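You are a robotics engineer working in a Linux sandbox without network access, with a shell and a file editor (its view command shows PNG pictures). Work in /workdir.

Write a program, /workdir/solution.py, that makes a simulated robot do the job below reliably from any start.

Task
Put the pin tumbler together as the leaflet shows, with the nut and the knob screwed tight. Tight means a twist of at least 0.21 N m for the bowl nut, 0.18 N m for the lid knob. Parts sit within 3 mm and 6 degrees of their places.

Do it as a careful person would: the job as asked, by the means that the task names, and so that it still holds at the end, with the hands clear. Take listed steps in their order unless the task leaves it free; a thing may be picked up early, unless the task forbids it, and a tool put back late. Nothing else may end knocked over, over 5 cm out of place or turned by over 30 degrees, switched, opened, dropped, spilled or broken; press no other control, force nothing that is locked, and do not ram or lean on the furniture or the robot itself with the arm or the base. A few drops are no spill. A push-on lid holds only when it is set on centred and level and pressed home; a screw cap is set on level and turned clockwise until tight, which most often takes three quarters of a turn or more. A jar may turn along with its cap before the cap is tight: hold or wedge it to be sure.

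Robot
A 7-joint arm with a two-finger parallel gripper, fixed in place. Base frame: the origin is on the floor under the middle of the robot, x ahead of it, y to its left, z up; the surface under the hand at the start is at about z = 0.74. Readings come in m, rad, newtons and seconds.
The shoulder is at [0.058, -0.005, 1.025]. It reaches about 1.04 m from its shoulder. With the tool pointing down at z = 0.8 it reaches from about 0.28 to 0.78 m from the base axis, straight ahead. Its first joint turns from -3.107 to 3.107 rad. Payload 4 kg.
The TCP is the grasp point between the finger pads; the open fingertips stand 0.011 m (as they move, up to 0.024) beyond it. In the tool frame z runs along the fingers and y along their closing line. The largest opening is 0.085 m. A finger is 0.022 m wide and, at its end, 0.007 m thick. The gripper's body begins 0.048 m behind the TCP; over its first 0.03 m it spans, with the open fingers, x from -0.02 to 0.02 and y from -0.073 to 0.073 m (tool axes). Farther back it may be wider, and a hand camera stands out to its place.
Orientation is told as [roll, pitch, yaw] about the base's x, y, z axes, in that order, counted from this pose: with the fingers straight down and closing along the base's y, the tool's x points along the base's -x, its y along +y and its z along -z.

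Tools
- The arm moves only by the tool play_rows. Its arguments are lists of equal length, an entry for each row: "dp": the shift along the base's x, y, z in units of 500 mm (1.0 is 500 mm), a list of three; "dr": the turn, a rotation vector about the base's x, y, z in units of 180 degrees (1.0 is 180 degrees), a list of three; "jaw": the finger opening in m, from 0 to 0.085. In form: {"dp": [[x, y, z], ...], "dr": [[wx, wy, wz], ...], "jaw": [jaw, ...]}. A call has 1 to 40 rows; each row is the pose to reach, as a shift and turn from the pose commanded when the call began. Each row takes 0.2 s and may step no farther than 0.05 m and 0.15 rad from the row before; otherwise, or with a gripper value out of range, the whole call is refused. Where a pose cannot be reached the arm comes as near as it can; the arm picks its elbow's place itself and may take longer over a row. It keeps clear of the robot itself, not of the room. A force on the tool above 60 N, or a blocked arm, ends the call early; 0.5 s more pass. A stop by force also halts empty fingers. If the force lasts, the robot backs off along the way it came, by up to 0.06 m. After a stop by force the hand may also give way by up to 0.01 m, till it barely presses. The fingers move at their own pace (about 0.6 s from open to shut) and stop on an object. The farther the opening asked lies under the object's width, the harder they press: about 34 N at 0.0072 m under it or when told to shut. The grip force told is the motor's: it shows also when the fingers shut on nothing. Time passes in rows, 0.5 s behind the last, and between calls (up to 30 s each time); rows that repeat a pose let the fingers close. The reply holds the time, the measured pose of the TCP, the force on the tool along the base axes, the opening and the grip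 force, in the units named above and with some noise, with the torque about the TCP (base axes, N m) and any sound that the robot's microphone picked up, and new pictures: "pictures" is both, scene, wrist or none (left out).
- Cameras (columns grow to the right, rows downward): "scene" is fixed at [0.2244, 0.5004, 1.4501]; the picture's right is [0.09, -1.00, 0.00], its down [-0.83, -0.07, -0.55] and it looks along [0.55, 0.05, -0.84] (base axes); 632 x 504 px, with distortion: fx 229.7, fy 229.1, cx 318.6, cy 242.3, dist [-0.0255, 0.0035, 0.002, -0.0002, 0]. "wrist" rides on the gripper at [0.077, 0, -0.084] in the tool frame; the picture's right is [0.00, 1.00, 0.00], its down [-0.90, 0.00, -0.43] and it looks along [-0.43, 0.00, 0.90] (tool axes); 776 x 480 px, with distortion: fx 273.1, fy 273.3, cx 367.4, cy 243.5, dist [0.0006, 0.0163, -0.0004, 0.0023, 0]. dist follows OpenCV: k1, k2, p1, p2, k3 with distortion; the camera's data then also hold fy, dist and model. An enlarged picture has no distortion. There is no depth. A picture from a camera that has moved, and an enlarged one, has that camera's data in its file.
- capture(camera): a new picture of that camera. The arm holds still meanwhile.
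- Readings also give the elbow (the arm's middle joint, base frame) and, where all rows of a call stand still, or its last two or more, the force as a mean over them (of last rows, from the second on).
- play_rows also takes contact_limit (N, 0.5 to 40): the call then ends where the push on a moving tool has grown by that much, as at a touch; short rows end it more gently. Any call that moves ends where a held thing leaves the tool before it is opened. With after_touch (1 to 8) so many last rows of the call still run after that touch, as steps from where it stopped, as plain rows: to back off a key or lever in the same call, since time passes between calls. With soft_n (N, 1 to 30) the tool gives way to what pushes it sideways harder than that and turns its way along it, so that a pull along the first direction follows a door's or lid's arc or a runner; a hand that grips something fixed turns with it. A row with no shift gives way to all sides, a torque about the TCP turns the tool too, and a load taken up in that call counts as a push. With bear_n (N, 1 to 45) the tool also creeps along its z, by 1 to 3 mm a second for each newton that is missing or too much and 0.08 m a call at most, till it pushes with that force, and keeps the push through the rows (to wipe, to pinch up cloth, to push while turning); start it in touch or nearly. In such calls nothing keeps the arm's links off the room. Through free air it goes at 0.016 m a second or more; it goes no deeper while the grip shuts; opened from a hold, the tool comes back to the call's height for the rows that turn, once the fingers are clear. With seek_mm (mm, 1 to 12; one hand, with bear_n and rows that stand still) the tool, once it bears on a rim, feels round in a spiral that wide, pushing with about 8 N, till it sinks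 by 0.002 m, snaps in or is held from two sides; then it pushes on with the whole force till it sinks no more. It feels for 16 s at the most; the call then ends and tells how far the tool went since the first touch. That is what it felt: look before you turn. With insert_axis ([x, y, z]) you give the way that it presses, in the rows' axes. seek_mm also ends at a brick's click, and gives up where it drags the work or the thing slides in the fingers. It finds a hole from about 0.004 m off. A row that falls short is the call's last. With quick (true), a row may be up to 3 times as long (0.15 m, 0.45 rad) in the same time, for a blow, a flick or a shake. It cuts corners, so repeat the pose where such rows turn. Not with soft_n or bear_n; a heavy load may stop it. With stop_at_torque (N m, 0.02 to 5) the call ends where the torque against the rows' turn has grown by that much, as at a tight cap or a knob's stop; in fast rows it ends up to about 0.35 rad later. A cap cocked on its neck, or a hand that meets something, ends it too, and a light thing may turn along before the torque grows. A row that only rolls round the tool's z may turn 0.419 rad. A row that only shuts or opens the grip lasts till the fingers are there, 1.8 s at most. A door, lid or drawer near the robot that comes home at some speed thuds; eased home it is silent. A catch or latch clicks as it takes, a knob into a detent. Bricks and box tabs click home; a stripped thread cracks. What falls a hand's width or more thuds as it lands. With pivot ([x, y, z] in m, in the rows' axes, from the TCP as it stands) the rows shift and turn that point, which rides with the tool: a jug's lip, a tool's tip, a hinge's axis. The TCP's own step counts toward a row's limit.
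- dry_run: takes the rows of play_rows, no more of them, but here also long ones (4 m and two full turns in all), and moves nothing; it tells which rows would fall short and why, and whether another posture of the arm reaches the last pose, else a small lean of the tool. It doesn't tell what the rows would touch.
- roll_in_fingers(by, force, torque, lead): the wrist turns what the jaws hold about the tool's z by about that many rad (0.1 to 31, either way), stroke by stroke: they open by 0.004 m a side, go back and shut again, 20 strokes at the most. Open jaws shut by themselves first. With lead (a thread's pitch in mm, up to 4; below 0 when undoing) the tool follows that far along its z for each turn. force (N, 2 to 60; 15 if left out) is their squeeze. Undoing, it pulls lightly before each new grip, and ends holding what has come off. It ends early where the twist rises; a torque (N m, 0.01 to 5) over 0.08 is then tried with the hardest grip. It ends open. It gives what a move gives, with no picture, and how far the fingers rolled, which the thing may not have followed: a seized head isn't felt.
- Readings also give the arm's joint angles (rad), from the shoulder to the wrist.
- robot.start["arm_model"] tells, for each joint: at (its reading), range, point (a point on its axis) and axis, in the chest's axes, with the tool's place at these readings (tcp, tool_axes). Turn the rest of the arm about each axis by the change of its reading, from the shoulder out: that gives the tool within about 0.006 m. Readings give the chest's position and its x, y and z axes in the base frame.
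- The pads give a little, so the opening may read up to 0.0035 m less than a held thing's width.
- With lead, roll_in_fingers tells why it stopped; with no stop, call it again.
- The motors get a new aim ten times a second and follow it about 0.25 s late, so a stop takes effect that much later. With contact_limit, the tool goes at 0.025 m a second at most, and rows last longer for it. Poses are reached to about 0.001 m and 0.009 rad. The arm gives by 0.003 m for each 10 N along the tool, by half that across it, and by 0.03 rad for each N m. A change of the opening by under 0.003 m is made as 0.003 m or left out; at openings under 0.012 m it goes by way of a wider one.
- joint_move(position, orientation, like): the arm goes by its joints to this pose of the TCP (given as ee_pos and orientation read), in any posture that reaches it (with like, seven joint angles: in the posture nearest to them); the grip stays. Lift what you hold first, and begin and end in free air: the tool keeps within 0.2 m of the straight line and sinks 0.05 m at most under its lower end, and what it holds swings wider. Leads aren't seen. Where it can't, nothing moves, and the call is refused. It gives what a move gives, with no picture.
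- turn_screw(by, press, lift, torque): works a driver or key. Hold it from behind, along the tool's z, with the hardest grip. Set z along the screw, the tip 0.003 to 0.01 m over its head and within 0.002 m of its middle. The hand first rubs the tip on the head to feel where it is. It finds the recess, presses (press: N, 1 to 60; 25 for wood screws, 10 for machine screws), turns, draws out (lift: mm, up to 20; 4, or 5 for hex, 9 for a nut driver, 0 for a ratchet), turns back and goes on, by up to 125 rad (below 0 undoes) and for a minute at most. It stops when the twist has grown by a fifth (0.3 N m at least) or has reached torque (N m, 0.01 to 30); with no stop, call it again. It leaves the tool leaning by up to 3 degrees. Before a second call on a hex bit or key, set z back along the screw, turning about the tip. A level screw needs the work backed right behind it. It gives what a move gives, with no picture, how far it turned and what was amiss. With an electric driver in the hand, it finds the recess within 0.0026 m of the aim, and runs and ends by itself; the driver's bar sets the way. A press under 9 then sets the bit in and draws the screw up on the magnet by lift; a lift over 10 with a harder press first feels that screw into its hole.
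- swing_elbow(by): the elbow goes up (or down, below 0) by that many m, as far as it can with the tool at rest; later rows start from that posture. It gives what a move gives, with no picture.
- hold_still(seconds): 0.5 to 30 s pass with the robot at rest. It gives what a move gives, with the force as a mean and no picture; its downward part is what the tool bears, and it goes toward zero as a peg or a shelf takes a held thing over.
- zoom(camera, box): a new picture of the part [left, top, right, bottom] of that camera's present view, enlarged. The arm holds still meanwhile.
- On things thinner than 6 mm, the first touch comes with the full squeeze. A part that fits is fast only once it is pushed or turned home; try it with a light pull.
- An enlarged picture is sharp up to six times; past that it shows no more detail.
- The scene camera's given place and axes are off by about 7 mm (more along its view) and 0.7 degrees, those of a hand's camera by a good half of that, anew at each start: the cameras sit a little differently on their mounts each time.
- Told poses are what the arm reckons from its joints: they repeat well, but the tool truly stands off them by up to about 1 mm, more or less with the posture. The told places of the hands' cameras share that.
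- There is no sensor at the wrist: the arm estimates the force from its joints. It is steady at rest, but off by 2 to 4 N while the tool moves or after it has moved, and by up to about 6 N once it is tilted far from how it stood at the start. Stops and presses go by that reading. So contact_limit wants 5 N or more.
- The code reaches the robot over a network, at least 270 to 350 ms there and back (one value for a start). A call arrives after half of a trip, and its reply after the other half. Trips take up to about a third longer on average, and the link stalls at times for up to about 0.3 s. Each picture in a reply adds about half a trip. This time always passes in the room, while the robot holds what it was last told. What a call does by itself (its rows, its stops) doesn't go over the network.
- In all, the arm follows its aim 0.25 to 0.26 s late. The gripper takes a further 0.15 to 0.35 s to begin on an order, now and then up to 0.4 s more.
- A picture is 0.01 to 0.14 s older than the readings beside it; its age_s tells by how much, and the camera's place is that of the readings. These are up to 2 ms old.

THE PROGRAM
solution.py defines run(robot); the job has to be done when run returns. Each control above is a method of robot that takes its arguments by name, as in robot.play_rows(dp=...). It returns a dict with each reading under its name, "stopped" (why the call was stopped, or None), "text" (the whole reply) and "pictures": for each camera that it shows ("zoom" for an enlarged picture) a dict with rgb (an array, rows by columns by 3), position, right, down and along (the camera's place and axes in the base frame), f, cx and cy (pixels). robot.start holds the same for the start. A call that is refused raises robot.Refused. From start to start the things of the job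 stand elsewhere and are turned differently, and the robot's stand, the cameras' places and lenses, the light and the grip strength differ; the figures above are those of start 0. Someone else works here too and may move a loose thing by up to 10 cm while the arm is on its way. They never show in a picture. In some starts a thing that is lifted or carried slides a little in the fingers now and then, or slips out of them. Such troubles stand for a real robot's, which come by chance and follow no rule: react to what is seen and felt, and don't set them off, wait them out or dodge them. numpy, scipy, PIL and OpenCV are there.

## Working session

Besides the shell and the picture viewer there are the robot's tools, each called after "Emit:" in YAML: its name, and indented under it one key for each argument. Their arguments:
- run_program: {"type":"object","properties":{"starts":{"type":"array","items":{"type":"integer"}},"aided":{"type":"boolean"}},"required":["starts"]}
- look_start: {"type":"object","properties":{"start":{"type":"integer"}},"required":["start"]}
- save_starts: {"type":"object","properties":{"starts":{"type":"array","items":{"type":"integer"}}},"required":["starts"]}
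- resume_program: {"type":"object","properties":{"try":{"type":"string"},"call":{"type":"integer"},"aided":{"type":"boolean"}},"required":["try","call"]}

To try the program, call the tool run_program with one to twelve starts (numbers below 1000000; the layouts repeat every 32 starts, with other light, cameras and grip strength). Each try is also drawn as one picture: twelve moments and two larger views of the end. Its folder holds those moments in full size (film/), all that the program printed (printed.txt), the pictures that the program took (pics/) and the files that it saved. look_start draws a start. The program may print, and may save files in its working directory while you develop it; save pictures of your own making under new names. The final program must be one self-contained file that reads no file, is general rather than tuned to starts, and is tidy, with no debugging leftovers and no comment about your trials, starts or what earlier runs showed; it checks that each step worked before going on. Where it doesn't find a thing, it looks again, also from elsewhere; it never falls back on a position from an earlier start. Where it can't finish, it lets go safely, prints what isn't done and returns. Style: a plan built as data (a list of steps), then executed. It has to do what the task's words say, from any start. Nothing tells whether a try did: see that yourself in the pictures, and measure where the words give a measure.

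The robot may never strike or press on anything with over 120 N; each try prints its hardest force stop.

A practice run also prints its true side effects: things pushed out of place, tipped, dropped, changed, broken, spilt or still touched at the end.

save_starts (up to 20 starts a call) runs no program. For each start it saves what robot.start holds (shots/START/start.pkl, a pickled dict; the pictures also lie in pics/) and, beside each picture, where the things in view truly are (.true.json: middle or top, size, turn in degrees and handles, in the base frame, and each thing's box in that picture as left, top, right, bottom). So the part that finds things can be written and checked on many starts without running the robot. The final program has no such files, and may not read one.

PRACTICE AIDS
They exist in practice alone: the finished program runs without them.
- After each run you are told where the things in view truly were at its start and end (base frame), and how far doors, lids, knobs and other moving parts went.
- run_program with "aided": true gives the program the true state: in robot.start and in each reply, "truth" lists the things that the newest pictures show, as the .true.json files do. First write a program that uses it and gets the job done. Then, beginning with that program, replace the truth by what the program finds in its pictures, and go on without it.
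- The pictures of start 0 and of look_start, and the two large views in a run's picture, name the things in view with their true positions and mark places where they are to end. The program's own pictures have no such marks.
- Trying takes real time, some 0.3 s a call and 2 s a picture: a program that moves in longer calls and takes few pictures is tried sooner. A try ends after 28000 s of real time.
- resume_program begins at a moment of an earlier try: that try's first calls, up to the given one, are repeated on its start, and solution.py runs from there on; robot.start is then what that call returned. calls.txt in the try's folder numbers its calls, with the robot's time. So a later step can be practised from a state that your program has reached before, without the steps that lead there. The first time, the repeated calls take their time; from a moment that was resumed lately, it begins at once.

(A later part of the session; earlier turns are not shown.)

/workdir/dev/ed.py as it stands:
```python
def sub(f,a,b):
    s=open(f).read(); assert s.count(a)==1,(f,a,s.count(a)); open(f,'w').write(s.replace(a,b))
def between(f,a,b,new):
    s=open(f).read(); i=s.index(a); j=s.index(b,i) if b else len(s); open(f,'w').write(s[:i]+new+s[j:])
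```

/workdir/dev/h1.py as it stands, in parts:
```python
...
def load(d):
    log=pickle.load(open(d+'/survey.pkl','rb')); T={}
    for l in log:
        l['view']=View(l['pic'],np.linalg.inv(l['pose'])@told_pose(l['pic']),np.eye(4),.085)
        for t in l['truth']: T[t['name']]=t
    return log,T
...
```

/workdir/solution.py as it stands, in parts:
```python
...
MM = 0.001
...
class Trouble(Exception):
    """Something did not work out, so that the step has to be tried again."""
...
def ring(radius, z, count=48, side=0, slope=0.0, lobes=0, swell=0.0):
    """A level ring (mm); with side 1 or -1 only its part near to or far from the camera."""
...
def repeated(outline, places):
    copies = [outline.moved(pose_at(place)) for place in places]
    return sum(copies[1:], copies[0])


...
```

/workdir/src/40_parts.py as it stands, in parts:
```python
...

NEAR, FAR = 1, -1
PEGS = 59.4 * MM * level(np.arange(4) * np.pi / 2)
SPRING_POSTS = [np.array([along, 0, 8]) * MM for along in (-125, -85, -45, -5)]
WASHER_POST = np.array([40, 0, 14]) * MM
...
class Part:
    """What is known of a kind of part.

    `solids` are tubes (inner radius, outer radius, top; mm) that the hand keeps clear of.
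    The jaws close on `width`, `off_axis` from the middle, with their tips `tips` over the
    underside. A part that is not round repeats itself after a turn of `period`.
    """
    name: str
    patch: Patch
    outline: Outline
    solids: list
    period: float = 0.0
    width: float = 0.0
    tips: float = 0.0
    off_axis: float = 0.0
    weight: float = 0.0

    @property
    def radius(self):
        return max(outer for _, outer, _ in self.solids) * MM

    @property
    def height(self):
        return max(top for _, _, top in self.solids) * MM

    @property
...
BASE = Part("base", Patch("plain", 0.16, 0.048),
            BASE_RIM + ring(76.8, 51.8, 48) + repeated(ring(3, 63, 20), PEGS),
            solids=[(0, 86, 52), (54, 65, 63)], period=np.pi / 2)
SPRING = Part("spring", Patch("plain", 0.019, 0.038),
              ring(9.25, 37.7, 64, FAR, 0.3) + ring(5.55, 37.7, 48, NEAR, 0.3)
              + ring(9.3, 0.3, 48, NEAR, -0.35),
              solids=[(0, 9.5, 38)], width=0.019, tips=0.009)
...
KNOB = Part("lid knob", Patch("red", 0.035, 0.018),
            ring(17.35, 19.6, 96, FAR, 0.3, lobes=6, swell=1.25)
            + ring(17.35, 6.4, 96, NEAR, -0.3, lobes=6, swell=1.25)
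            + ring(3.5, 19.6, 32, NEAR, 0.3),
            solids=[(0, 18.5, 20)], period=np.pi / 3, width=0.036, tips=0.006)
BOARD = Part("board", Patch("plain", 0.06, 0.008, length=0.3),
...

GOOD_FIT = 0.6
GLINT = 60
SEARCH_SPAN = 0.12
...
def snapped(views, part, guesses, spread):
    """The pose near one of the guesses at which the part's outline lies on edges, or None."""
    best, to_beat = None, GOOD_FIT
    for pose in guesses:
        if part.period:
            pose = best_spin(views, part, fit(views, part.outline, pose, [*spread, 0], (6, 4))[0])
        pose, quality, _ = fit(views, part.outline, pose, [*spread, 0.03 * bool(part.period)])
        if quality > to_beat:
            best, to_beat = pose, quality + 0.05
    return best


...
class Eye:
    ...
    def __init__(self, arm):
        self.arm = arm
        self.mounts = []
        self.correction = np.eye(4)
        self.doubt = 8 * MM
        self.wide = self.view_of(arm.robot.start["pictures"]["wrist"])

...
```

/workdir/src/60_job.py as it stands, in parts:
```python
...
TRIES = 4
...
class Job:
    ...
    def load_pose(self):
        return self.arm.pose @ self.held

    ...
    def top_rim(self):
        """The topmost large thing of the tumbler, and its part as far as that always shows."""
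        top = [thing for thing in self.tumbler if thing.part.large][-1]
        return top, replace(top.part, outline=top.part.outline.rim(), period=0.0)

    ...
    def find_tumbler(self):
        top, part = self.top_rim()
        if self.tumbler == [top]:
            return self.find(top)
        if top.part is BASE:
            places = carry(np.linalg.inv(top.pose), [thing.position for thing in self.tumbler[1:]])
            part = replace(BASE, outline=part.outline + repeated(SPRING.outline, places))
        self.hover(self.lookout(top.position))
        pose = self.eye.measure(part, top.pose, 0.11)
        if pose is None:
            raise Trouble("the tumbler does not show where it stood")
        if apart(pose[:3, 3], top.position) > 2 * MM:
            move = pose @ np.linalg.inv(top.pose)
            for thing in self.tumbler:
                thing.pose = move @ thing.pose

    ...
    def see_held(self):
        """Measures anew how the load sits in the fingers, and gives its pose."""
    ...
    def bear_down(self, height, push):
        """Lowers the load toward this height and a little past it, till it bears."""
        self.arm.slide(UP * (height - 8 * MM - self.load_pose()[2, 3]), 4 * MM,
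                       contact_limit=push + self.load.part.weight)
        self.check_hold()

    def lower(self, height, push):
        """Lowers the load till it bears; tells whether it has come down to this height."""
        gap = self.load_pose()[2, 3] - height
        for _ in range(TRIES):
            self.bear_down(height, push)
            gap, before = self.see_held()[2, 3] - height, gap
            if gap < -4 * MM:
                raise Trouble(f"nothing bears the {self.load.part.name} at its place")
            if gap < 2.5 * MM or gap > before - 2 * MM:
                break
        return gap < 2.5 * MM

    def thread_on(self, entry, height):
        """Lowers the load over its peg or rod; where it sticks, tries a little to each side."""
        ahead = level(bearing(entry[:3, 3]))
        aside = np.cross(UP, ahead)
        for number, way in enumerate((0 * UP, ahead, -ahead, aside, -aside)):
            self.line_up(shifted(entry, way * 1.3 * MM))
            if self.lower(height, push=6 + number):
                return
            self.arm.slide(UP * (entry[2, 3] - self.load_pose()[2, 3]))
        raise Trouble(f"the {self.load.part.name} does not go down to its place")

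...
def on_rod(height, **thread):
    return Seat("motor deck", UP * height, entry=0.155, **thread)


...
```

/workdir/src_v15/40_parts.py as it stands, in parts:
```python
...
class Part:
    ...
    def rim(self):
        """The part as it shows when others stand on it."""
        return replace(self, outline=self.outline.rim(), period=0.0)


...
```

```bash
cd /workdir && python3 - <<'E'
exec(open('dev/ed.py').read())
f='src/40_parts.py'
sub(f,'''    underside. A part that is not round repeats itself after a turn of `period`.
''','''    underside. A part that is not round repeats itself after a turn of `period`. It counts as
    seen where the share `least_fit` of its outline lies on edges.
''')
sub(f,'    weight: float = 0.0\n','    weight: float = 0.0\n    least_fit: float = GOOD_FIT\n')
sub(f,'GOOD_FIT = 0.6\nGLINT','GLINT')
sub(f,'NEAR, FAR = 1, -1\n','NEAR, FAR = 1, -1\nGOOD_FIT = 0.6\n')
sub(f,'(54, 65, 63)], period=np.pi / 2)','(54, 65, 63)], period=np.pi / 2, least_fit=0.75)')
sub(f,'width=0.036, tips=0.006)','width=0.036, tips=0.006, least_fit=0.5)')
sub(f,'best, to_beat = None, GOOD_FIT','best, to_beat = None, part.least_fit')
sub(f,'self.doubt = 8 * MM','self.doubt = 18 * MM')
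sub(f,'ring(17.35, 19.6, 96, FAR','ring(17.4, 19.55, 96, FAR')
f='src/60_job.py'
sub(f,'outline=top.part.outline.rim(), period=0.0)','outline=top.part.outline.rim(), period=0.0,\n                            least_fit=GOOD_FIT)')
sub(f,'''            part = replace(BASE, outline=part.outline + repeated(SPRING.outline, places))''','''            part = replace(part, outline=part.outline + repeated(SPRING.outline, places),
                           period=BASE.period)''')
between(f,'    def lower(self','    def thread_on','''    def lower(self, height, push):
        """Lowers the load till it bears; tells whether it has come down to this height.

        The height of a small part shows less sharply than that of a large one.
        """
        near = 2.5 * MM if self.load.part.large else 5 * MM
        gap = self.load_pose()[2, 3] - height
        for _ in range(TRIES):
            self.bear_down(height, push)
            gap, before = self.see_held()[2, 3] - height, gap
            if gap < -5 * MM:
                raise Trouble(f"nothing bears the {self.load.part.name} at its place")
            if gap < near or gap > before - 2 * MM:
                break
        return gap < near

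''')
sub(f,'entry=0.155','entry=0.157')
E
cat src/*.py dev/log.py > solution.py; grep -h -E "^ *[0-9.]+ +held" -B1 runs/02[0-3]*/log.txt | grep -A1 "force on the tool" | grep held | awk '{print $4,$5}' | sort | uniq -c | head; python3 - <<'E'
import re,glob,collections
# true foot heights at which a lowered part was stopped
S=collections.defaultdict(collections.Counter)
for f in glob.glob('/workdir/runs/0[12]*/log.txt'):
    L=open(f).read().split('\n')
    for a,b in zip(L,L[1:]):
        m=re.search(r' held #\d+ (.*?) q .*foot (\d+)',b)
        if m and 'force on the tool' in a: S[m.group(1)][int(m.group(2))]+=1
for k,v in S.items(): print(k,sorted(v.items()))
E
```

```text
     23 bowl nut
     22 bowl q
     55 lid knob
     23 lid q
     22 motor deck
    197 spring q
     28 washer q
spring [(788, 1), (790, 249), (794, 1), (799, 5), (800, 4), (801, 5), (802, 3), (803, 31)]
motor deck [(800, 27)]
bowl [(832, 29)]
washer [(894, 31), (895, 1), (896, 2), (897, 2), (907, 1), (909, 3)]
bowl nut [(908, 34)]
lid [(910, 28)]
lid knob [(936, 47), (948, 2), (949, 10), (950, 7), (951, 1)]
```

```bash
cd /workdir && python3 - <<'E'
import re,glob,collections
for f in sorted(glob.glob('/workdir/runs/0[12]*/log.txt')):
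    L=open(f).read().split('\n'); out=[]
    for a,b in zip(L,L[1:]):
        m=re.search(r' held #(\d+) (.*?) q .*foot (\d+)',b)
        if m and 'force on the tool' in a and int(m.group(3)) in (794,799,800,801,802,803,895,896,897,907,909,948,949,950,951) and 'deck' not in m.group(2): out.append('%s:%s'%(m.group(1),m.group(3)))
    if out: print(f[14:-8],' '.join(out))
E
```

```text
014_start12 88:950 89:949 91:950 92:950
015_start1 112:949
015_start12 38:803 39:803 41:803 42:803 45:803 46:803 48:803 49:803 52:803 53:803 61:803 62:803 64:803 65:803 68:803 69:803 72:803 73:803 76:803 77:803 85:803 86:803 88:803 89:803
017_start1 46:801 47:802 49:802 50:802 53:794
018_start1 71:909 72:907 75:896
018_start3 194:948
019_start13 25:799
020_start0 78:803 79:803 81:803 82:803
020_start10 51:803 58:803
020_start13 93:800 94:799 96:801 97:801
020_start4 36:800 52:800 53:799 55:801 56:801
020_start6 79:803
022_start67 59:895
022_start69 59:897 60:896 62:909 63:909
022_start72 20:799 21:800
023_start100 59:897 84:949 85:949 87:950 88:950
023_start101 89:949
023_start103 19:799 92:951 114:949 123:950 124:950
023_start78 84:949 85:949 87:949 88:949
023_start79 84:948
```

Emit:
run_program:
  starts: [99,103,104,105,106,107,108,109,110,111,128,129]
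  aided: true

```text
start 99: the program ran to its end; ended at 850 s after 260 calls; force stops 0; side effects: none; picture: runs/024_start99/film.png
truly, at the start (base frame, m): coil spring middle [0.402, 0.229, 0.767], turned -44.0 degrees; coil spring middle [0.431, 0.201, 0.767], turned -44.0 degrees; coil spring middle [0.459, 0.174, 0.767], turned -44.0 degrees; coil spring middle [0.488, 0.146, 0.767], turned -44.0 degrees; motor deck middle [0.155, 0.52, 0.815], turned 36.0 degrees; tumbler bowl middle [0.347, 0.784, 0.782], turned -40.0 degrees; thick washer middle [0.52, 0.114, 0.756], turned -44.0 degrees; tumbler lid middle [0.642, 0.248, 0.751], turned 16.0 degrees; bowl nut middle [0.567, 0.069, 0.753], turned -44.0 degrees; lid knob middle [0.769, 0.094, 0.75], turned -85.0 degrees; tumbler base middle [0.438, 0.41, 0.771], turned -45.0 degrees
truly, at the end (base frame, m): coil spring middle [0.498, 0.41, 0.809], turned 45.0 degrees; coil spring middle [0.438, 0.351, 0.809], turned 42.0 degrees; motor deck middle [0.438, 0.41, 0.875], turned 45.0 degrees; tumbler bowl middle [0.438, 0.41, 0.874], turned -48.0 degrees; thick washer middle [0.438, 0.411, 0.896], turned 28.0 degrees; tumbler lid middle [0.439, 0.411, 0.921], turned 41.0 degrees; bowl nut middle [0.438, 0.41, 0.904], turned 22.0 degrees; lid knob middle [0.438, 0.41, 0.942], turned -93.0 degrees; spring board middle [0.491, 0.142, 0.749], turned -44.0 degrees
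The pin tumbler is put together.

start 103: the program ran to its end; ended at 739 s after 252 calls; force stops 0; side effects: none; picture: runs/024_start103/film.png
truly, at the start (base frame, m): coil spring middle [0.545, 0.131, 0.767], turned -51.0 degrees; coil spring middle [0.57, 0.1, 0.767], turned -51.0 degrees; coil spring middle [0.595, 0.069, 0.767], turned -51.0 degrees; coil spring middle [0.621, 0.038, 0.767], turned -51.0 degrees; motor deck middle [0.315, 0.401, 0.815], turned -135.0 degrees; tumbler bowl middle [0.443, 0.555, 0.782], turned -45.0 degrees; thick washer middle [0.649, 0.003, 0.756], turned -51.0 degrees; tumbler lid middle [0.789, 0.188, 0.751], turned -162.0 degrees; bowl nut middle [0.69, -0.047, 0.753], turned -51.0 degrees; lid knob middle [0.917, 0.056, 0.75], turned 162.0 degrees; spring board middle [0.624, 0.034, 0.749], turned -51.0 degrees; tumbler base middle [0.58, 0.34, 0.771], turned -45.0 degrees
truly, at the end (base frame, m): coil spring middle [0.579, 0.399, 0.809], turned 43.0 degrees; coil spring middle [0.52, 0.339, 0.809], turned 37.0 degrees; coil spring middle [0.58, 0.28, 0.809], turned 29.0 degrees; motor deck middle [0.58, 0.34, 0.875], turned -134.0 degrees; tumbler bowl middle [0.579, 0.34, 0.874], turned -73.0 degrees; thick washer middle [0.579, 0.34, 0.896], turned 18.0 degrees; tumbler lid middle [0.58, 0.34, 0.921], turned -144.0 degrees; bowl nut middle [0.58, 0.34, 0.904], turned 4.0 degrees; lid knob middle [0.58, 0.34, 0.942], turned 136.0 degrees; spring board middle [0.624, 0.034, 0.749], turned -51.0 degrees; tumbler base middle [0.58, 0.34, 0.771], turned -45.0 degrees
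The pin tumbler is put together.

start 104: the program ran to its end; ended at 780 s after 276 calls; force stops 0; side effects: none; picture: runs/024_start104/film.png
truly, at the start (base frame, m): coil spring middle [0.496, 0.258, 0.767], turned -41.0 degrees; coil spring middle [0.525, 0.231, 0.767], turned -41.0 degrees; coil spring middle [0.555, 0.205, 0.767], turned -41.0 degrees; coil spring middle [0.585, 0.178, 0.767], turned -41.0 degrees; motor deck middle [0.283, 0.46, 0.815], turned -134.0 degrees; tumbler bowl middle [0.436, 0.635, 0.782], turned 39.0 degrees; thick washer middle [0.619, 0.149, 0.756], turned -41.0 degrees; tumbler lid middle [0.777, 0.292, 0.751], turned -57.0 degrees; bowl nut middle [0.668, 0.105, 0.753], turned -41.0 degrees; lid knob middle [0.871, 0.102, 0.75], turned -152.0 degrees; tumbler base middle [0.58, 0.41, 0.771], turned -45.0 degrees; spring board middle [0.589, 0.175, 0.749], turned -41.0 degrees
truly, at the end (base frame, m): coil spring middle [0.52, 0.41, 0.809], turned 42.0 degrees; coil spring middle [0.58, 0.351, 0.809], turned 27.0 degrees; motor deck middle [0.58, 0.411, 0.875], turned -134.0 degrees; tumbler bowl middle [0.579, 0.411, 0.874], turned 19.0 degrees; thick washer middle [0.579, 0.411, 0.896], turned 24.0 degrees; tumbler lid middle [0.58, 0.411, 0.921], turned -37.0 degrees; bowl nut middle [0.58, 0.411, 0.904], turned 15.0 degrees; lid knob middle [0.58, 0.411, 0.942], turned -163.0 degrees; spring board middle [0.589, 0.175, 0.749], turned -41.0 degrees; tumbler base middle [0.58, 0.41, 0.771], turned -45.0 degrees
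The pin tumbler is put together.

start 105: the program ran to its end; ended at 788 s after 282 calls; force stops 0; side effects: none; picture: runs/024_start105/film.png
truly, at the start (base frame, m): coil spring middle [0.533, 0.175, 0.767], turned -43.0 degrees; coil spring middle [0.562, 0.148, 0.767], turned -43.0 degrees; coil spring middle [0.591, 0.12, 0.767], turned -43.0 degrees; coil spring middle [0.62, 0.093, 0.767], turned -43.0 degrees; motor deck middle [0.334, 0.429, 0.815], turned 131.0 degrees; tumbler bowl middle [0.39, 0.67, 0.782], turned -119.0 degrees; thick washer middle [0.653, 0.062, 0.756], turned -43.0 degrees; tumbler lid middle [0.825, 0.282, 0.751], turned -101.0 degrees; bowl nut middle [0.7, 0.018, 0.753], turned -43.0 degrees; lid knob middle [0.803, 0.016, 0.75], turned -159.0 degrees; spring board middle [0.624, 0.09, 0.749], turned -43.0 degrees; tumbler base middle [0.58, 0.41, 0.771], turned -45.0 degrees
truly, at the end (base frame, m): coil spring middle [0.521, 0.409, 0.809], turned 45.0 degrees; coil spring middle [0.58, 0.351, 0.809], turned 36.0 degrees; motor deck middle [0.58, 0.41, 0.875], turned 136.0 degrees; tumbler bowl middle [0.58, 0.41, 0.874], turned -133.0 degrees; thick washer middle [0.58, 0.41, 0.896], turned 23.0 degrees; tumbler lid middle [0.58, 0.41, 0.921], turned -82.0 degrees; bowl nut middle [0.58, 0.41, 0.904], turned 12.0 degrees; lid knob middle [0.58, 0.41, 0.942], turned -169.0 degrees; spring board middle [0.624, 0.09, 0.749], turned -43.0 degrees; tumbler base middle [0.58, 0.41, 0.771], turned -45.0 degrees
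The pin tumbler is put together.

start 106: the program ran to its end; ended at 773 s after 256 calls; force stops 0; side effects: none; picture: runs/024_start106/film.png
truly, at the start (base frame, m): coil spring middle [0.476, 0.166, 0.767], turned -43.0 degrees; coil spring middle [0.505, 0.139, 0.767], turned -43.0 degrees; coil spring middle [0.535, 0.112, 0.767], turned -43.0 degrees; coil spring middle [0.564, 0.084, 0.767], turned -43.0 degrees; motor deck middle [0.22, 0.401, 0.815], turned -11.0 degrees; tumbler bowl middle [0.327, 0.59, 0.782], turned -47.0 degrees; thick washer middle [0.597, 0.054, 0.756], turned -43.0 degrees; tumbler lid middle [0.693, 0.205, 0.751], turned -53.0 degrees; bowl nut middle [0.645, 0.01, 0.753], turned -43.0 degrees; lid knob middle [0.807, 0.024, 0.75], turned 37.0 degrees; tumbler base middle [0.509, 0.339, 0.771], turned -45.0 degrees
truly, at the end (base frame, m): coil spring middle [0.568, 0.339, 0.809], turned 20.0 degrees; coil spring middle [0.509, 0.28, 0.809], turned 27.0 degrees; motor deck middle [0.509, 0.339, 0.875], turned -45.0 degrees; tumbler bowl middle [0.51, 0.339, 0.874], turned -85.0 degrees; thick washer middle [0.509, 0.339, 0.896], turned 21.0 degrees; tumbler lid middle [0.51, 0.34, 0.921], turned -35.0 degrees; bowl nut middle [0.509, 0.339, 0.904], turned 13.0 degrees; lid knob middle [0.509, 0.339, 0.942], turned 33.0 degrees; spring board middle [0.568, 0.081, 0.749], turned -43.0 degrees; tumbler base middle [0.509, 0.339, 0.771], turned -45.0 degrees
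The pin tumbler is put together.

start 107: the program ran to its end; ended at 806 s after 307 calls; force stops 0; side effects: none; picture: runs/024_start107/film.png
truly, at the start (base frame, m): coil spring middle [0.495, 0.091, 0.767], turned -47.0 degrees; coil spring middle [0.523, 0.062, 0.767], turned -47.0 degrees; coil spring middle [0.55, 0.033, 0.767], turned -47.0 degrees; coil spring middle [0.577, 0.004, 0.767], turned -47.0 degrees; motor deck middle [0.278, 0.374, 0.815], turned -47.0 degrees; tumbler bowl middle [0.315, 0.633, 0.782], turned -37.0 degrees; thick washer middle [0.608, -0.029, 0.756], turned -47.0 degrees; tumbler lid middle [0.657, 0.176, 0.751], turned 124.0 degrees; bowl nut middle [0.653, -0.076, 0.753], turned -47.0 degrees; lid knob middle [0.733, -0.024, 0.75], turned -20.0 degrees; tumbler base middle [0.509, 0.34, 0.771], turned -45.0 degrees; spring board middle [0.581, 0.0, 0.749], turned -47.0 degrees
truly, at the end (base frame, m): coil spring middle [0.568, 0.34, 0.809], turned 36.0 degrees; coil spring middle [0.509, 0.399, 0.809], turned 42.0 degrees; coil spring middle [0.45, 0.339, 0.809], turned 41.0 degrees; coil spring middle [0.509, 0.28, 0.809], turned 29.0 degrees; motor deck middle [0.509, 0.34, 0.875], turned -44.0 degrees; tumbler bowl middle [0.509, 0.34, 0.874], turned -72.0 degrees; thick washer middle [0.51, 0.34, 0.896], turned 24.0 degrees; tumbler lid middle [0.51, 0.34, 0.921], turned 148.0 degrees; bowl nut middle [0.509, 0.34, 0.904], turned 14.0 degrees; lid knob middle [0.509, 0.34, 0.942], turned -19.0 degrees; spring board middle [0.581, 0.0, 0.749], turned -47.0 degrees; tumbler base middle [0.509, 0.34, 0.771], turned -45.0 degrees
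The pin tumbler is put together.

start 108: the program ran to its end; ended at 820 s after 282 calls; force stops 0; side effects: none; picture: runs/024_start108/film.png
truly, at the start (base frame, m): coil spring middle [0.52, 0.239, 0.767], turned -39.0 degrees; coil spring middle [0.551, 0.213, 0.767], turned -39.0 degrees; coil spring middle [0.582, 0.188, 0.767], turned -39.0 degrees; coil spring middle [0.613, 0.163, 0.767], turned -39.0 degrees; motor deck middle [0.311, 0.469, 0.815], turned 121.0 degrees; tumbler bowl middle [0.486, 0.62, 0.782], turned -86.0 degrees; thick washer middle [0.648, 0.135, 0.756], turned -39.0 degrees; tumbler lid middle [0.833, 0.276, 0.751], turned -52.0 degrees; bowl nut middle [0.699, 0.094, 0.753], turned -39.0 degrees; lid knob middle [0.843, 0.069, 0.75], turned 0.0 degrees; spring board middle [0.617, 0.16, 0.749], turned -39.0 degrees; tumbler base middle [0.615, 0.375, 0.771], turned -45.0 degrees
truly, at the end (base frame, m): coil spring middle [0.556, 0.375, 0.809], turned 25.0 degrees; coil spring middle [0.615, 0.316, 0.809], turned 45.0 degrees; motor deck middle [0.615, 0.375, 0.875], turned 135.0 degrees; tumbler bowl middle [0.615, 0.375, 0.874], turned -122.0 degrees; thick washer middle [0.615, 0.376, 0.896], turned 18.0 degrees; tumbler lid middle [0.615, 0.376, 0.921], turned -42.0 degrees; bowl nut middle [0.615, 0.375, 0.904], turned 8.0 degrees; lid knob middle [0.615, 0.375, 0.942], turned -18.0 degrees; spring board middle [0.617, 0.16, 0.749], turned -39.0 degrees; tumbler base middle [0.615, 0.375, 0.771], turned -45.0 degrees
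put lid: the lid has slipped out of the fingers
The pin tumbler is put together.

start 109: the program ran to its end; ended at 828 s after 264 calls; force stops 0; side effects: none; picture: runs/024_start109/film.png
truly, at the start (base frame, m): coil spring middle [0.534, 0.204, 0.767], turned -44.0 degrees; coil spring middle [0.563, 0.176, 0.767], turned -44.0 degrees; coil spring middle [0.592, 0.149, 0.767], turned -44.0 degrees; coil spring middle [0.621, 0.121, 0.767], turned -44.0 degrees; motor deck middle [0.327, 0.496, 0.815], turned 179.0 degrees; tumbler bowl middle [0.524, 0.796, 0.782], turned 64.0 degrees; thick washer middle [0.653, 0.09, 0.756], turned -44.0 degrees; tumbler lid middle [0.749, 0.263, 0.751], turned -11.0 degrees; bowl nut middle [0.7, 0.045, 0.753], turned -44.0 degrees; lid knob middle [0.824, 0.082, 0.75], turned -52.0 degrees
truly, at the end (base frame, m): coil spring middle [0.52, 0.41, 0.809], turned 44.0 degrees; coil spring middle [0.58, 0.351, 0.809], turned 36.0 degrees; motor deck middle [0.58, 0.41, 0.875], turned 136.0 degrees; tumbler bowl middle [0.58, 0.411, 0.874], turned 65.0 degrees; thick washer middle [0.58, 0.411, 0.896], turned 23.0 degrees; tumbler lid middle [0.58, 0.411, 0.921], turned 8.0 degrees; bowl nut middle [0.58, 0.41, 0.904], turned 9.0 degrees; lid knob middle [0.58, 0.41, 0.942], turned -60.0 degrees; spring board middle [0.624, 0.117, 0.749], turned -44.0 degrees; tumbler base middle [0.58, 0.41, 0.771], turned -45.0 degrees
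The pin tumbler is put together.

start 110: the program ran to its end; ended at 793 s after 277 calls; force stops 0; side effects: none; picture: runs/024_start110/film.png
truly, at the start (base frame, m): coil spring middle [0.57, 0.127, 0.767], turned -41.0 degrees; coil spring middle [0.6, 0.1, 0.767], turned -41.0 degrees; coil spring middle [0.63, 0.074, 0.767], turned -41.0 degrees; coil spring middle [0.66, 0.048, 0.767], turned -41.0 degrees; motor deck middle [0.285, 0.401, 0.815], turned -5.0 degrees; tumbler bowl middle [0.457, 0.573, 0.782], turned -134.0 degrees; thick washer middle [0.694, 0.018, 0.756], turned -41.0 degrees; tumbler lid middle [0.743, 0.218, 0.751], turned -47.0 degrees; bowl nut middle [0.743, -0.025, 0.753], turned -41.0 degrees; lid knob middle [0.876, 0.119, 0.75], turned -141.0 degrees; spring board middle [0.664, 0.044, 0.749], turned -41.0 degrees
truly, at the end (base frame, m): coil spring middle [0.52, 0.339, 0.809], turned 28.0 degrees; coil spring middle [0.58, 0.28, 0.809], turned 37.0 degrees; motor deck middle [0.58, 0.339, 0.875], turned -44.0 degrees; tumbler bowl middle [0.58, 0.34, 0.874], turned -162.0 degrees; thick washer middle [0.58, 0.339, 0.896], turned 18.0 degrees; tumbler lid middle [0.579, 0.34, 0.921], turned -38.0 degrees; bowl nut middle [0.58, 0.339, 0.904], turned 9.0 degrees; lid knob middle [0.58, 0.339, 0.942], turned -168.0 degrees; spring board middle [0.664, 0.044, 0.749], turned -41.0 degrees; tumbler base middle [0.58, 0.339, 0.771], turned -45.0 degrees
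put lid knob: the lid knob has slipped out of the fingers
The pin tumbler is put together.

start 111: the program ran to its end; ended at 827 s after 291 calls; force stops 0; side effects: none; picture: runs/024_start111/film.png
truly, at the start (base frame, m): coil spring middle [0.371, 0.222, 0.767], turned -42.0 degrees; coil spring middle [0.401, 0.195, 0.767], turned -42.0 degrees; coil spring middle [0.43, 0.169, 0.767], turned -42.0 degrees; coil spring middle [0.46, 0.142, 0.767], turned -42.0 degrees; motor deck middle [0.193, 0.415, 0.815], turned -132.0 degrees; tumbler bowl middle [0.341, 0.562, 0.782], turned -37.0 degrees; thick washer middle [0.494, 0.112, 0.756], turned -42.0 degrees; tumbler lid middle [0.608, 0.231, 0.751], turned 135.0 degrees; bowl nut middle [0.542, 0.068, 0.753], turned -42.0 degrees; lid knob middle [0.711, 0.091, 0.75], turned -142.0 degrees; spring board middle [0.464, 0.138, 0.749], turned -42.0 degrees; tumbler base middle [0.474, 0.375, 0.771], turned -45.0 degrees
truly, at the end (base frame, m): coil spring middle [0.533, 0.374, 0.809], turned 33.0 degrees; coil spring middle [0.474, 0.434, 0.809], turned 48.0 degrees; coil spring middle [0.414, 0.375, 0.809], turned 58.0 degrees; coil spring middle [0.473, 0.316, 0.809], turned -39.0 degrees; motor deck middle [0.474, 0.375, 0.875], turned -136.0 degrees; tumbler bowl middle [0.473, 0.374, 0.874], turned -67.0 degrees; thick washer middle [0.473, 0.374, 0.896], turned 27.0 degrees; tumbler lid middle [0.474, 0.375, 0.921], turned 152.0 degrees; bowl nut middle [0.474, 0.375, 0.904], turned 19.0 degrees; lid knob middle [0.474, 0.375, 0.942], turned -141.0 degrees; spring board middle [0.464, 0.138, 0.749], turned -42.0 degrees; tumbler base middle [0.474, 0.375,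 0.771], turned -45.0 degrees
put spring 4: the spring has slipped out of the fingers
The pin tumbler is put together.

start 128: the program ran to its end; ended at 784 s after 263 calls; force stops 0; side effects: none; picture: runs/024_start128/film.png
truly, at the start (base frame, m): coil spring middle [0.471, 0.234, 0.767], turned -43.0 degrees; coil spring middle [0.5, 0.207, 0.767], turned -43.0 degrees; coil spring middle [0.529, 0.179, 0.767], turned -43.0 degrees; coil spring middle [0.559, 0.152, 0.767], turned -43.0 degrees; motor deck middle [0.26, 0.455, 0.815], turned -10.0 degrees; tumbler bowl middle [0.424, 0.661, 0.782], turned -6.0 degrees; thick washer middle [0.592, 0.122, 0.756], turned -43.0 degrees; tumbler lid middle [0.705, 0.235, 0.751], turned -47.0 degrees; bowl nut middle [0.64, 0.077, 0.753], turned -43.0 degrees; lid knob middle [0.757, 0.022, 0.75], turned 5.0 degrees; spring board middle [0.562, 0.149, 0.749], turned -43.0 degrees
truly, at the end (base frame, m): coil spring middle [0.544, 0.434, 0.809], turned 43.0 degrees; coil spring middle [0.485, 0.374, 0.809], turned 43.0 degrees; coil spring middle [0.545, 0.315, 0.809], turned 27.0 degrees; motor deck middle [0.544, 0.375, 0.875], turned -44.0 degrees; tumbler bowl middle [0.544, 0.375, 0.874], turned -55.0 degrees; thick washer middle [0.544, 0.376, 0.896], turned 24.0 degrees; tumbler lid middle [0.544, 0.376, 0.921], turned -31.0 degrees; bowl nut middle [0.544, 0.375, 0.904], turned 15.0 degrees; lid knob middle [0.544, 0.375, 0.942], turned 2.0 degrees; spring board middle [0.562, 0.149, 0.749], turned -43.0 degrees; tumbler base middle [0.544, 0.375, 0.771], turned -45.0 degrees
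The pin tumbler is put together.

start 129: the program ran to its end; ended at 775 s after 278 calls; force stops 0; side effects: none; picture: runs/024_start129/film.png
truly, at the start (base frame, m): coil spring middle [0.458, 0.218, 0.767], turned -49.0 degrees; coil spring middle [0.484, 0.188, 0.767], turned -49.0 degrees; coil spring middle [0.511, 0.158, 0.767], turned -49.0 degrees; coil spring middle [0.537, 0.128, 0.767], turned -49.0 degrees; motor deck middle [0.239, 0.517, 0.815], turned -24.0 degrees; tumbler bowl middle [0.316, 0.743, 0.782], turned -131.0 degrees; thick washer middle [0.566, 0.094, 0.756], turned -49.0 degrees; tumbler lid middle [0.69, 0.358, 0.751], turned -62.0 degrees; bowl nut middle [0.609, 0.044, 0.753], turned -49.0 degrees; lid knob middle [0.593, 0.183, 0.75], turned -115.0 degrees; tumbler base middle [0.474, 0.445, 0.771], turned -45.0 degrees; spring board middle [0.54, 0.124, 0.749], turned -49.0 degrees
truly, at the end (base frame, m): coil spring middle [0.533, 0.446, 0.809], turned 43.0 degrees; coil spring middle [0.414, 0.445, 0.809], turned 48.0 degrees; coil spring middle [0.474, 0.386, 0.809], turned 44.0 degrees; motor deck middle [0.474, 0.445, 0.875], turned -44.0 degrees; tumbler bowl middle [0.474, 0.445, 0.874], turned 144.0 degrees; thick washer middle [0.474, 0.446, 0.896], turned 34.0 degrees; tumbler lid middle [0.474, 0.446, 0.921], turned -44.0 degrees; bowl nut middle [0.474, 0.445, 0.904], turned 18.0 degrees; lid knob middle [0.474, 0.445, 0.942], turned -130.0 degrees; spring board middle [0.54, 0.124, 0.749], turned -49.0 degrees
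The pin tumbler is put together.
```

```bash
cd /workdir && python3 dev/stat.py 024 | cut -c1-250; cat > dev/anom.py <<'E'
import re,glob,sys,numpy as np
NOM={'spring':22,'motor':17,'bowl':17,'washer':22,'nut':22,'lid':22}
for f in sorted(sum((glob.glob('runs/%s_*/log.txt'%r) for r in sys.argv[1:]),[])):
    out=[]; step=''; n=0; L=open(f).read().split('\n'); fmax=(0,'')
    for a,b in zip(L,L[1:]+['']):
        if 'STEP' in a or a.endswith('END'):
            if step.startswith('put') and n>NOM[step.split()[1]]: out.append('%s:%d calls'%(step,n))
            step=a.split('STEP ')[-1]; n=0
        m=re.search(r' F \[([^\]]*)\]',a)
        if m:
            n+=1; F=np.linalg.norm(eval(m.group(1))); fmax=max(fmax,(F,step))
        if 'heard' in a: out.append(step+' heard '+a.split('heard: ')[1][:12])
        m=re.search(r' (measure|held) #(\d+) (.*?) q ([\d.]+) None',a)
        if m and not step.startswith(('find','calib')): out.append('%s #%s None q%s'%(m.group(3),m.group(2),m.group(4)))
        m=re.search(r' held #(\d+) (.*?) q .*change\(tool\) \[([^\]]*)\]',a)
        if m and abs(float(m.group(3).split()[2]))>4: out.append('%s slid %s'%(m.group(2),m.group(3).split()[2]))
        m=re.search(r'MOVED (.*?) \[([^\]]*)\].*-> \[([^\]]*)\]',a)
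        if m and np.linalg.norm(np.array(eval(m.group(2)))-eval(m.group(3)))>.012 and eval(m.group(2))[2]<.82: out.append('MOVED %s in %s'%(m.group(1),step))
    print(f[5:-8],'Fmax %.0f %s'%fmax,'|',' ; '.join(out))
E
python3 dev/anom.py 022 023 024 | cut -c1-400
```

```text
calib n 12 min [  0.91  -1.2   -2.6  -14.8   -0.5   -0.3   -0.1 ] max [ 0.95  4.1   4.6  13.2   0.3   0.7   0.3 ] sd [0.01 1.51 1.94 8.01 0.26 0.28 0.12]
find base 12 [(0.98, '024_start110#4'), (0.99, '024_start109#4'), (0.99, '024_start99#4')] | rejected 0 []
find motor deck 12 [(1.0, '024_start103#9'), (1.0, '024_start104#10'), (1.0, '024_start105#10')] | rejected 5 [(0.23, '024_start111#9'), (0.26, '024_start105#9'), (0.26, '024_start106#9'), (0.26, '024_start110#9'), (0.37, '024_start104#9')]
find bowl 12 [(0.99, '024_start109#11'), (1.0, '024_start103#10'), (1.0, '024_start104#11')] | rejected 0 []
find lid 12 [(0.93, '024_start108#11'), (0.94, '024_start105#12'), (0.99, '024_start103#11')] | rejected 0 []
find lid knob 12 [(0.79, '024_start110#13'), (0.8, '024_start106#13'), (0.84, '024_start103#12')] | rejected 0 []
find board 12 [(0.88, '024_start129#13'), (0.98, '024_start128#13'), (0.99, '024_start106#14')] | rejected 0 []
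held spring 145 q min 0.64 p5 0.78 xy max 2.1 | None: [(0.55, '024_start111#45')]
    lean 0 5 143 dz mean -0.1 min -1.2 max 1.1
    lean 22 60 2 dz mean -1.1 min -1.3 max -0.9
held motor deck 35 q min 0.96 p5 0.98 xy max 1.8 | None: []
    lean 0 5 35 dz mean 0.6 min -0.4 max 2.6
held bowl 33 q min 0.88 p5 0.92 xy max 1.9 | None: []
    lean 0 5 28 dz mean 0.9 min -0.1 max 3.0
    lean 15 22 3 dz mean 1.4 min 0.0 max 2.4
    lean 22 60 2 dz mean 0.5 min 0.4 max 0.6
held bowl nut 36 q min 0.78 p5 0.80 xy max 1.6 | None: []
    lean 0 5 36 dz mean 0.0 min -0.6 max 1.1
held lid 36 q min 0.83 p5 0.85 xy max 1.3 | None: []
    lean 0 5 24 dz mean 0.2 min -0.5 max 1.3
    lean 5 15 6 dz mean 0.4 min -0.2 max 1.8
    lean 15 22 6 dz mean 0.1 min -0.4 max 1.0
held lid knob 55 q min 0.79 p5 0.84 xy max 1.8 | None: []
    lean 0 5 27 dz mean -0.4 min -0.9 max 0.2
    lean 5 15 23 dz mean -0.3 min -1.6 max 1.1
    lean 15 22 4 dz mean -0.3 min -0.9 max 0.4
    lean 22 60 1 dz mean 2.3 min 2.3 max 2.3
held washer 27 q min 0.81 p5 0.82 xy max 1.6 | None: []
    lean 0 5 27 dz mean 0.4 min -0.8 max 1.6
measure spring 146 q min 0.71 p5 0.76 xy max 1.9 | None: []
measure base 49 q min 0.66 p5 0.72 xy max 1.6 | None: []
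measure motor deck 36 q min 0.94 p5 0.96 xy max 1.4 | None: []
measure bowl 61 q min 0.62 p5 0.75 xy max 1.6 | None: []
measure washer 31 q min 0.77 p5 0.80 xy max 1.4 | None: []
measure bowl nut 86 q min 0.73 p5 0.77 xy max 1.5 | None: []
measure lid 50 q min 0.80 p5 0.82 xy max 1.4 | None: [(0.56, '024_start109#75'), (0.08, '024_start128#72')]
measure lid knob 72 q min 0.66 p5 0.76 xy max 1.9 | None: [(0.44, '024_start104#90'), (0.34, '024_start107#97'), (0.42, '024_start107#99'), (0.46, '024_start107#101'), (0.38, '024_start129#94')]
022_start64 Fmax 5 put motor deck | 
022_start65 Fmax 7 put motor deck | 
022_start66 Fmax 6 put motor deck | 
022_start67 Fmax 6 put motor deck | 
022_start68 Fmax 5 put motor deck | lid slid 8.2 ; lid knob #86 None q0.35
022_start69 Fmax 7 put motor deck | put washer:27 calls
022_start70 Fmax 8 put bowl | put motor deck:20 calls ; bowl slid 20.2 ; put bowl heard thud | stopp ; MOVED tumbler bowl in put bowl ; put bowl:39 calls
022_start71 Fmax 8 put motor deck | put spring 4 heard thud | stopp ; lid knob #89 None q0.57 ; lid knob #93 None q0.35 ; lid knob #95 None q0.40
022_start72 Fmax 7 put motor deck | bowl slid 4.4 ; lid knob #89 None q0.58
022_start73 Fmax 8 put bowl | lid knob #87 None q0.42 ; lid knob #89 None q0.37
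022_start74 Fmax 6 put lid knob | MOVED tumbler lid in put lid ; lid #74 None q0.07
022_start75 Fmax 6 put motor deck | lid slid 6.4
023_start100 Fmax 6 put motor deck | put lid knob:27 calls ; lid knob #95 None q0.36
023_start101 Fmax 6 put motor deck | bowl nut slid 4.8 ; put nut:23 calls
023_start102 Fmax 7 put motor deck | 
023_start103 Fmax 7 put spring 3 | put lid knob:103 calls
023_start76 Fmax 5 put motor deck | put spring 2 heard thud | stopp
023_start77 Fmax 6 put motor deck | put spring 4 heard thud | stopp
023_start78 Fmax 5 put motor deck | spring slid 5.2
023_start79 Fmax 7 put motor deck | 
023_start96 Fmax 8 put motor deck | MOVED tumbler lid in put lid ; lid #72 None q0.24
023_start97 Fmax 6 put motor deck | 
023_start98 Fmax 6 put motor deck | 
023_start99 Fmax 3 calibrate base | 
024_start103 Fmax 6 put spring 4 | 
024_start104 Fmax 7 put motor deck | bowl slid 5.7 ; lid knob #90 None q0.44
024_start105 Fmax 7 put motor deck | put lid knob:27 calls
024_start106 Fmax 6 put motor deck | 
024_start107 Fmax 6 put motor deck | bowl slid 5.4 ; washer slid -4.2 ; put lid knob:24 calls ; lid knob #97 None q0.34 ; lid knob #99 None q0.42 ; lid knob #101 None q0.46
024_start108 Fmax 6 put motor deck | 
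024_start109 Fmax 7 put motor deck | bowl slid 5.9 ; lid #75 None q0.56
024_start110 Fmax 7 put motor deck | bowl slid 7.3
024_start111 Fmax 5 put motor deck | spring slid 7.2 ; spring slid 4.7 ; put spring 4 heard thud | stopp ; spring #45 None q0.55
024_start128 Fmax 6 put motor deck | MOVED tumbler lid in put lid ; lid #72 None q0.08
024_start129 Fmax 7 put motor deck | lid knob #94 None q0.38
024_start99 Fmax 7 put motor deck | 
```

```bash
cd /workdir && for r in 023_start100 023_start78 024_start105 024_start107 023_start79 023_start101; do echo == $r; grep -E "measure.*motor deck" runs/$r/log.txt | tail -1 | cut -c1-150; awk '/STEP put lid knob/,/STEP tighten lid/' runs/$r/log.txt | grep -A1 "force on the tool" | grep -E "held" | sed -E 's/change.*TRUE/TRUE/' | cut -c1-150; done; awk '/STEP put lid$/,/STEP put lid knob/' runs/024_start109/log.txt | cut -c1-190 | sed -E 's/ q \[[^]]*\]//'
```

```text
== 023_start100
 200.0  measure #47 motor deck q 0.99 [546.  375.9 800.2] yaw 0 tilt 0.0 off [0.4 0.4 0.2] TRUE [545 376] foot 800 yaw -135 tilt 0
 578.5  held #84 lid knob q 0.95 [546.  375.6 949.1] yaw 34 tilt 0.2 TRUE [545 376] foot 949 yaw -147 tilt 2
 580.9  held #85 lid knob q 0.96 [545.9 376.  949.2] yaw 34 tilt 0.3 TRUE [545 376] foot 949 yaw -147 tilt 2
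 588.6  held #87 lid knob q 0.84 [548.2 377.  950.6] yaw 33 tilt 0.2 TRUE [548 377] foot 950 yaw -147 tilt 3
 591.0  held #88 lid knob q 0.80 [547.5 377.1 950.5] yaw 33 tilt 0.5 TRUE [547 377] foot 950 yaw -147 tilt 3
 601.7  held #91 lid knob q 0.93 [544.2 375.1 935.4] yaw 34 tilt 0.3 TRUE [544 375] foot 936 yaw -147 tilt 0
== 023_start78
 214.2  measure #48 motor deck q 1.00 [579.  340.8 800. ] yaw -1 tilt 0.0 off [0.4 0.1 0. ] TRUE [580 340] foot 800 yaw -45 tilt 0
 586.5  held #84 lid knob q 0.86 [578.8 340.4 948.8] yaw 6 tilt 0.3 TRUE [580 340] foot 949 yaw -115 tilt 1
 588.8  held #85 lid knob q 0.84 [579.1 340.9 949.7] yaw 6 tilt 0.3 TRUE [581 340] foot 949 yaw -115 tilt 2
 594.4  held #87 lid knob q 0.84 [579.9 341.1 950.4] yaw 5 tilt 0.3 TRUE [581 340] foot 949 yaw -115 tilt 2
 596.9  held #88 lid knob q 0.79 [580.4 341.4 951.3] yaw 5 tilt 0.3 TRUE [581 340] foot 949 yaw -115 tilt 3
 604.1  held #91 lid knob q 0.70 [578.8 340.8 937.8] yaw 5 tilt 0.7 TRUE [580 340] foot 936 yaw -115 tilt 0
== 024_start105
 218.4  measure #48 motor deck q 0.99 [580.4 409.9 800.2] yaw -0 tilt 0.0 off [0.5 0.5 0.2] TRUE [580 410] foot 800 yaw 135 tilt 0
 599.1  held #84 lid knob q 0.88 [580.5 410.3 949.8] yaw 57 tilt 0.2 TRUE [581 411] foot 949 yaw -123 tilt 1
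 601.4  held #85 lid knob q 0.89 [580.7 410.3 949.9] yaw 57 tilt 0.2 TRUE [581 411] foot 949 yaw -123 tilt 1
 608.9  held #87 lid knob q 0.88 [580.6 410.4 949.7] yaw 56 tilt 0.2 TRUE [581 411] foot 950 yaw -123 tilt 1
 611.2  held #88 lid knob q 0.84 [580.5 410.6 949.8] yaw 56 tilt 0.3 TRUE [581 411] foot 949 yaw -123 tilt 2
 622.0  held #91 lid knob q 0.86 [579.7 409.4 935.8] yaw 56 tilt 0.2 TRUE [580 410] foot 936 yaw -123 tilt 0
== 024_start107
 207.9  measure #48 motor deck q 1.00 [509.9 340.  800.1] yaw 0 tilt 0.0 off [0.9 0.2 0.1] TRUE [510 340] foot 800 yaw -45 tilt 0
 589.1  held #87 lid knob q 0.96 [510.2 339.9 950.2] yaw 24 tilt 0.2 TRUE [511 341] foot 950 yaw 23 tilt 2
 591.2  held #88 lid knob q 0.96 [510.2 339.9 950.2] yaw 24 tilt 0.2 TRUE [511 341] foot 950 yaw 23 tilt 2
 598.8  held #90 lid knob q 0.97 [510.4 341.2 950.2] yaw 24 tilt 0.1 TRUE [511 342] foot 950 yaw 23 tilt 1
 601.1  held #91 lid knob q 0.96 [510.5 341.2 950.2] yaw 24 tilt 0.1 TRUE [511 342] foot 950 yaw 23 tilt 1
 608.2  held #94 lid knob q 0.95 [508.6 339.1 935.1] yaw 23 tilt 0.4 TRUE [509 340] foot 936 yaw 23 tilt 0
== 023_start79
 215.7  measure #48 motor deck q 0.99 [474.2 375.9 800.2] yaw 1 tilt 0.0 off [0.3 0.4 0.2] TRUE [474 376] foot 800 yaw -135 tilt 0
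 593.0  held #84 lid knob q 0.80 [473.8 375.  948.6] yaw 13 tilt 0.1 TRUE [474 376] foot 948 yaw -109 tilt 2
 596.1  held #85 lid knob q 0.82 [474.  375.1 935.9] yaw 11 tilt 0.2 TRUE [474 376] foot 936 yaw -109 tilt 0
== 023_start101
 208.3  measure #47 motor deck q 0.99 [509.8 411.6 800. ] yaw 0 tilt 0.0 off [0.6 0.6 0. ] TRUE [509 411] foot 800 yaw 135 tilt 0
 678.0  held #89 lid knob q 0.97 [509.  411.1 948.4] yaw 46 tilt 0.1 TRUE [509 411] foot 949 yaw 107 tilt 1
 681.2  held #90 lid knob q 0.91 [508.9 411.  935.7] yaw 46 tilt 0.1 TRUE [509 411] foot 936 yaw 107 tilt 0
 597.3 STEP put lid
 600.0    arm [579.8 410.3 996.3] lean 0 tw 0.0 F [0.3, 0.4, -0.8] Tz -0.02 op 47.2 miss [0.5 0.  0.1] 0.0 
 603.0    arm [749.4 260.7 996.2] lean 12 tw 0.0 F [0.3, 1.0, 0.3] Tz 0.06 op 50.4 miss [ 0.3 -0.  -0.6] 0.4 
 605.3    arm [749.5 260.8 797.6] lean 3 tw 0.0 F [-0.6, -0.3, -0.2] Tz -0.06 op 50.4 miss [0.4 0.1 0.3] 0.3 
 605.3  measure #74 lid q 0.93 [749.4 261.9 740. ] yaw 0 tilt 0.0 off [-0.3  0.9  0. ] TRUE [749 263] foot 740 yaw -11 tilt 0
 608.0    arm [748.6 261.4 775.1] lean 3 tw -0.0 F [-0.4, 0.6, 0.5] Tz 0.19 op 50.4 miss [-0.2 -0.3  0.3] 0.3 
 610.2    arm [748.7 261.7 774.7] lean 3 tw 0.0 F [-0.1, 0.6, -0.4] Tz -0.04 op 33.1 miss [-0.   0.1 -0.2] 0.1 
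 610.2  measure #75 lid q 0.56 None off None TRUE [750 263] foot 740 yaw -11 tilt 0
 613.6    arm [ 748.9  261.4 1005. ] lean 13 tw 0.0 F [0.1, 0.8, -1.4] Tz 0.03 op 33.1 miss [ 0.2 -0.2 -0.7] 0.4 
 616.8    arm [ 580.3  410.3 1005.7] lean 3 tw -0.0 F [-0.1, -1.2, -0.5] Tz 0.03 op 33.1 miss [0.5 0.5 0. ] 0.3 
 616.8  held #76 lid q 0.93 [581.2 411.3 972.3] yaw 17 tilt 0.2 change(tool) [ 0.8 -0.2 -1.3] [-0.   0.2 -0. ] TRUE [581 412] foot 971 yaw 6 tilt 0
 619.1    arm [579.7 409.6 990.3] lean 3 tw -0.0 F [0.3, -1.3, -1.6] Tz 0.05 op 33.1 miss [ 0.2  0.3 -0.1] 0.3 
 619.1  held #77 lid q 0.98 [580.6 410.6 956.9] yaw 17 tilt 0.2 change(tool) [-0. -0.  0.] [-0.  0. -0.] TRUE [580 411] foot 956 yaw 6 tilt 0
 623.8    arm [579.9 409.2 943.6] lean 3 tw -0.0 F [0.8, 0.4, -0.4] Tz 0.03 op 33.1 miss [ 0.3 -0.2  8.1] 0.2 stopped in row 14: the force on the tool changed by as m
 623.8  held #78 lid q 0.90 [580.8 410.1 910.1] yaw 17 tilt 0.2 change(tool) [-0.   0.1  0. ] [-0.3 -0.1 -0. ] TRUE [581 411] foot 910 yaw 6 tilt 0
 626.4    arm [579.9 409.2 943.6] lean 3 tw -0.0 F [1.3, 0.2, -0.4] Tz 0.04 op 48.8 miss [0. 0. 0.] 0.0 
 628.0    arm [579.8 409.2 966.5] lean 3 tw -0.0 F [-0.9, -1.8, -0.1] Tz 0.12 op 48.8 miss [-0.1  0.   0.4] 0.0 
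 628.0  measure #79 lid q 0.92 [580.8 410.  909.9] yaw 17 tilt 0.0 off [ 0.4 -0.1 -0.1] TRUE [581 411] foot 910 yaw 6 tilt 0
 628.0 STEP put lid knob
```

```bash
cd /workdir && python3 - <<'E'
import re,glob,numpy as np
np.set_printoptions(precision=1,suppress=True)
A=[]
for f in sorted(glob.glob('runs/02[234]*/log.txt')):
    s=open(f).read()
    if 'STEP tighten lid' not in s: continue
    g=lambda t,name:np.array([[float(x) for x in m.split()] for m in re.findall(r'measure #\d+ %s q [\d.]+ \[([^\]]*)\]'%name,t)])
    deck=g(s[:s.index('STEP put bowl')],'motor deck')[-1]
    base=np.array([float(x) for x in re.search(r'calibrated q [\d.]+ \[([^\]]*)\]',s).group(1).split()])
    nut=g(s[s.index('STEP tighten nut'):s.index('STEP put lid')],'bowl nut')
    nut0=g(s[s.index('STEP put nut'):s.index('STEP tighten nut')],'bowl nut')[-1]
    k=g(s[s.index('STEP put lid knob'):s.index('STEP tighten lid')],'lid knob')[-1]
    kh=np.array([[float(x) for x in m.split()] for m in re.findall(r'held #\d+ lid knob q [\d.]+ \[([^\]]*)\]',s)])[-1]
    b=np.arctan2(base[1],base[0]-60); R=np.array([[np.cos(b),np.sin(b)],[-np.sin(b),np.cos(b)]])
    row=[R@(kh[:2]-x[:2]) for x in (base,deck,nut0,nut[-1],nut[-2:].mean(0),k)]; A.append(row)
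A=np.array(A)
for n,a in zip('base deck nut0 nut nut2 knob'.split(),A.transpose(1,0,2)): print('held knob seated -',n,'mean %.2f %.2f sd %.2f %.2f max %.2f'%(*a.mean(0),*a.std(0),np.linalg.norm(a,axis=1).max()))
E
```

```text
held knob seated - base mean -0.29 -0.11 sd 0.52 0.27 max 1.56
held knob seated - deck mean -0.67 -0.15 sd 0.62 0.45 max 1.97
held knob seated - nut0 mean -0.46 -0.26 sd 0.59 0.42 max 1.72
held knob seated - nut mean -1.09 -0.20 sd 0.65 0.25 max 2.14
held knob seated - nut2 mean -1.08 -0.18 sd 0.63 0.26 max 1.98
held knob seated - knob mean -0.32 -0.05 sd 0.54 0.16 max 1.20
```

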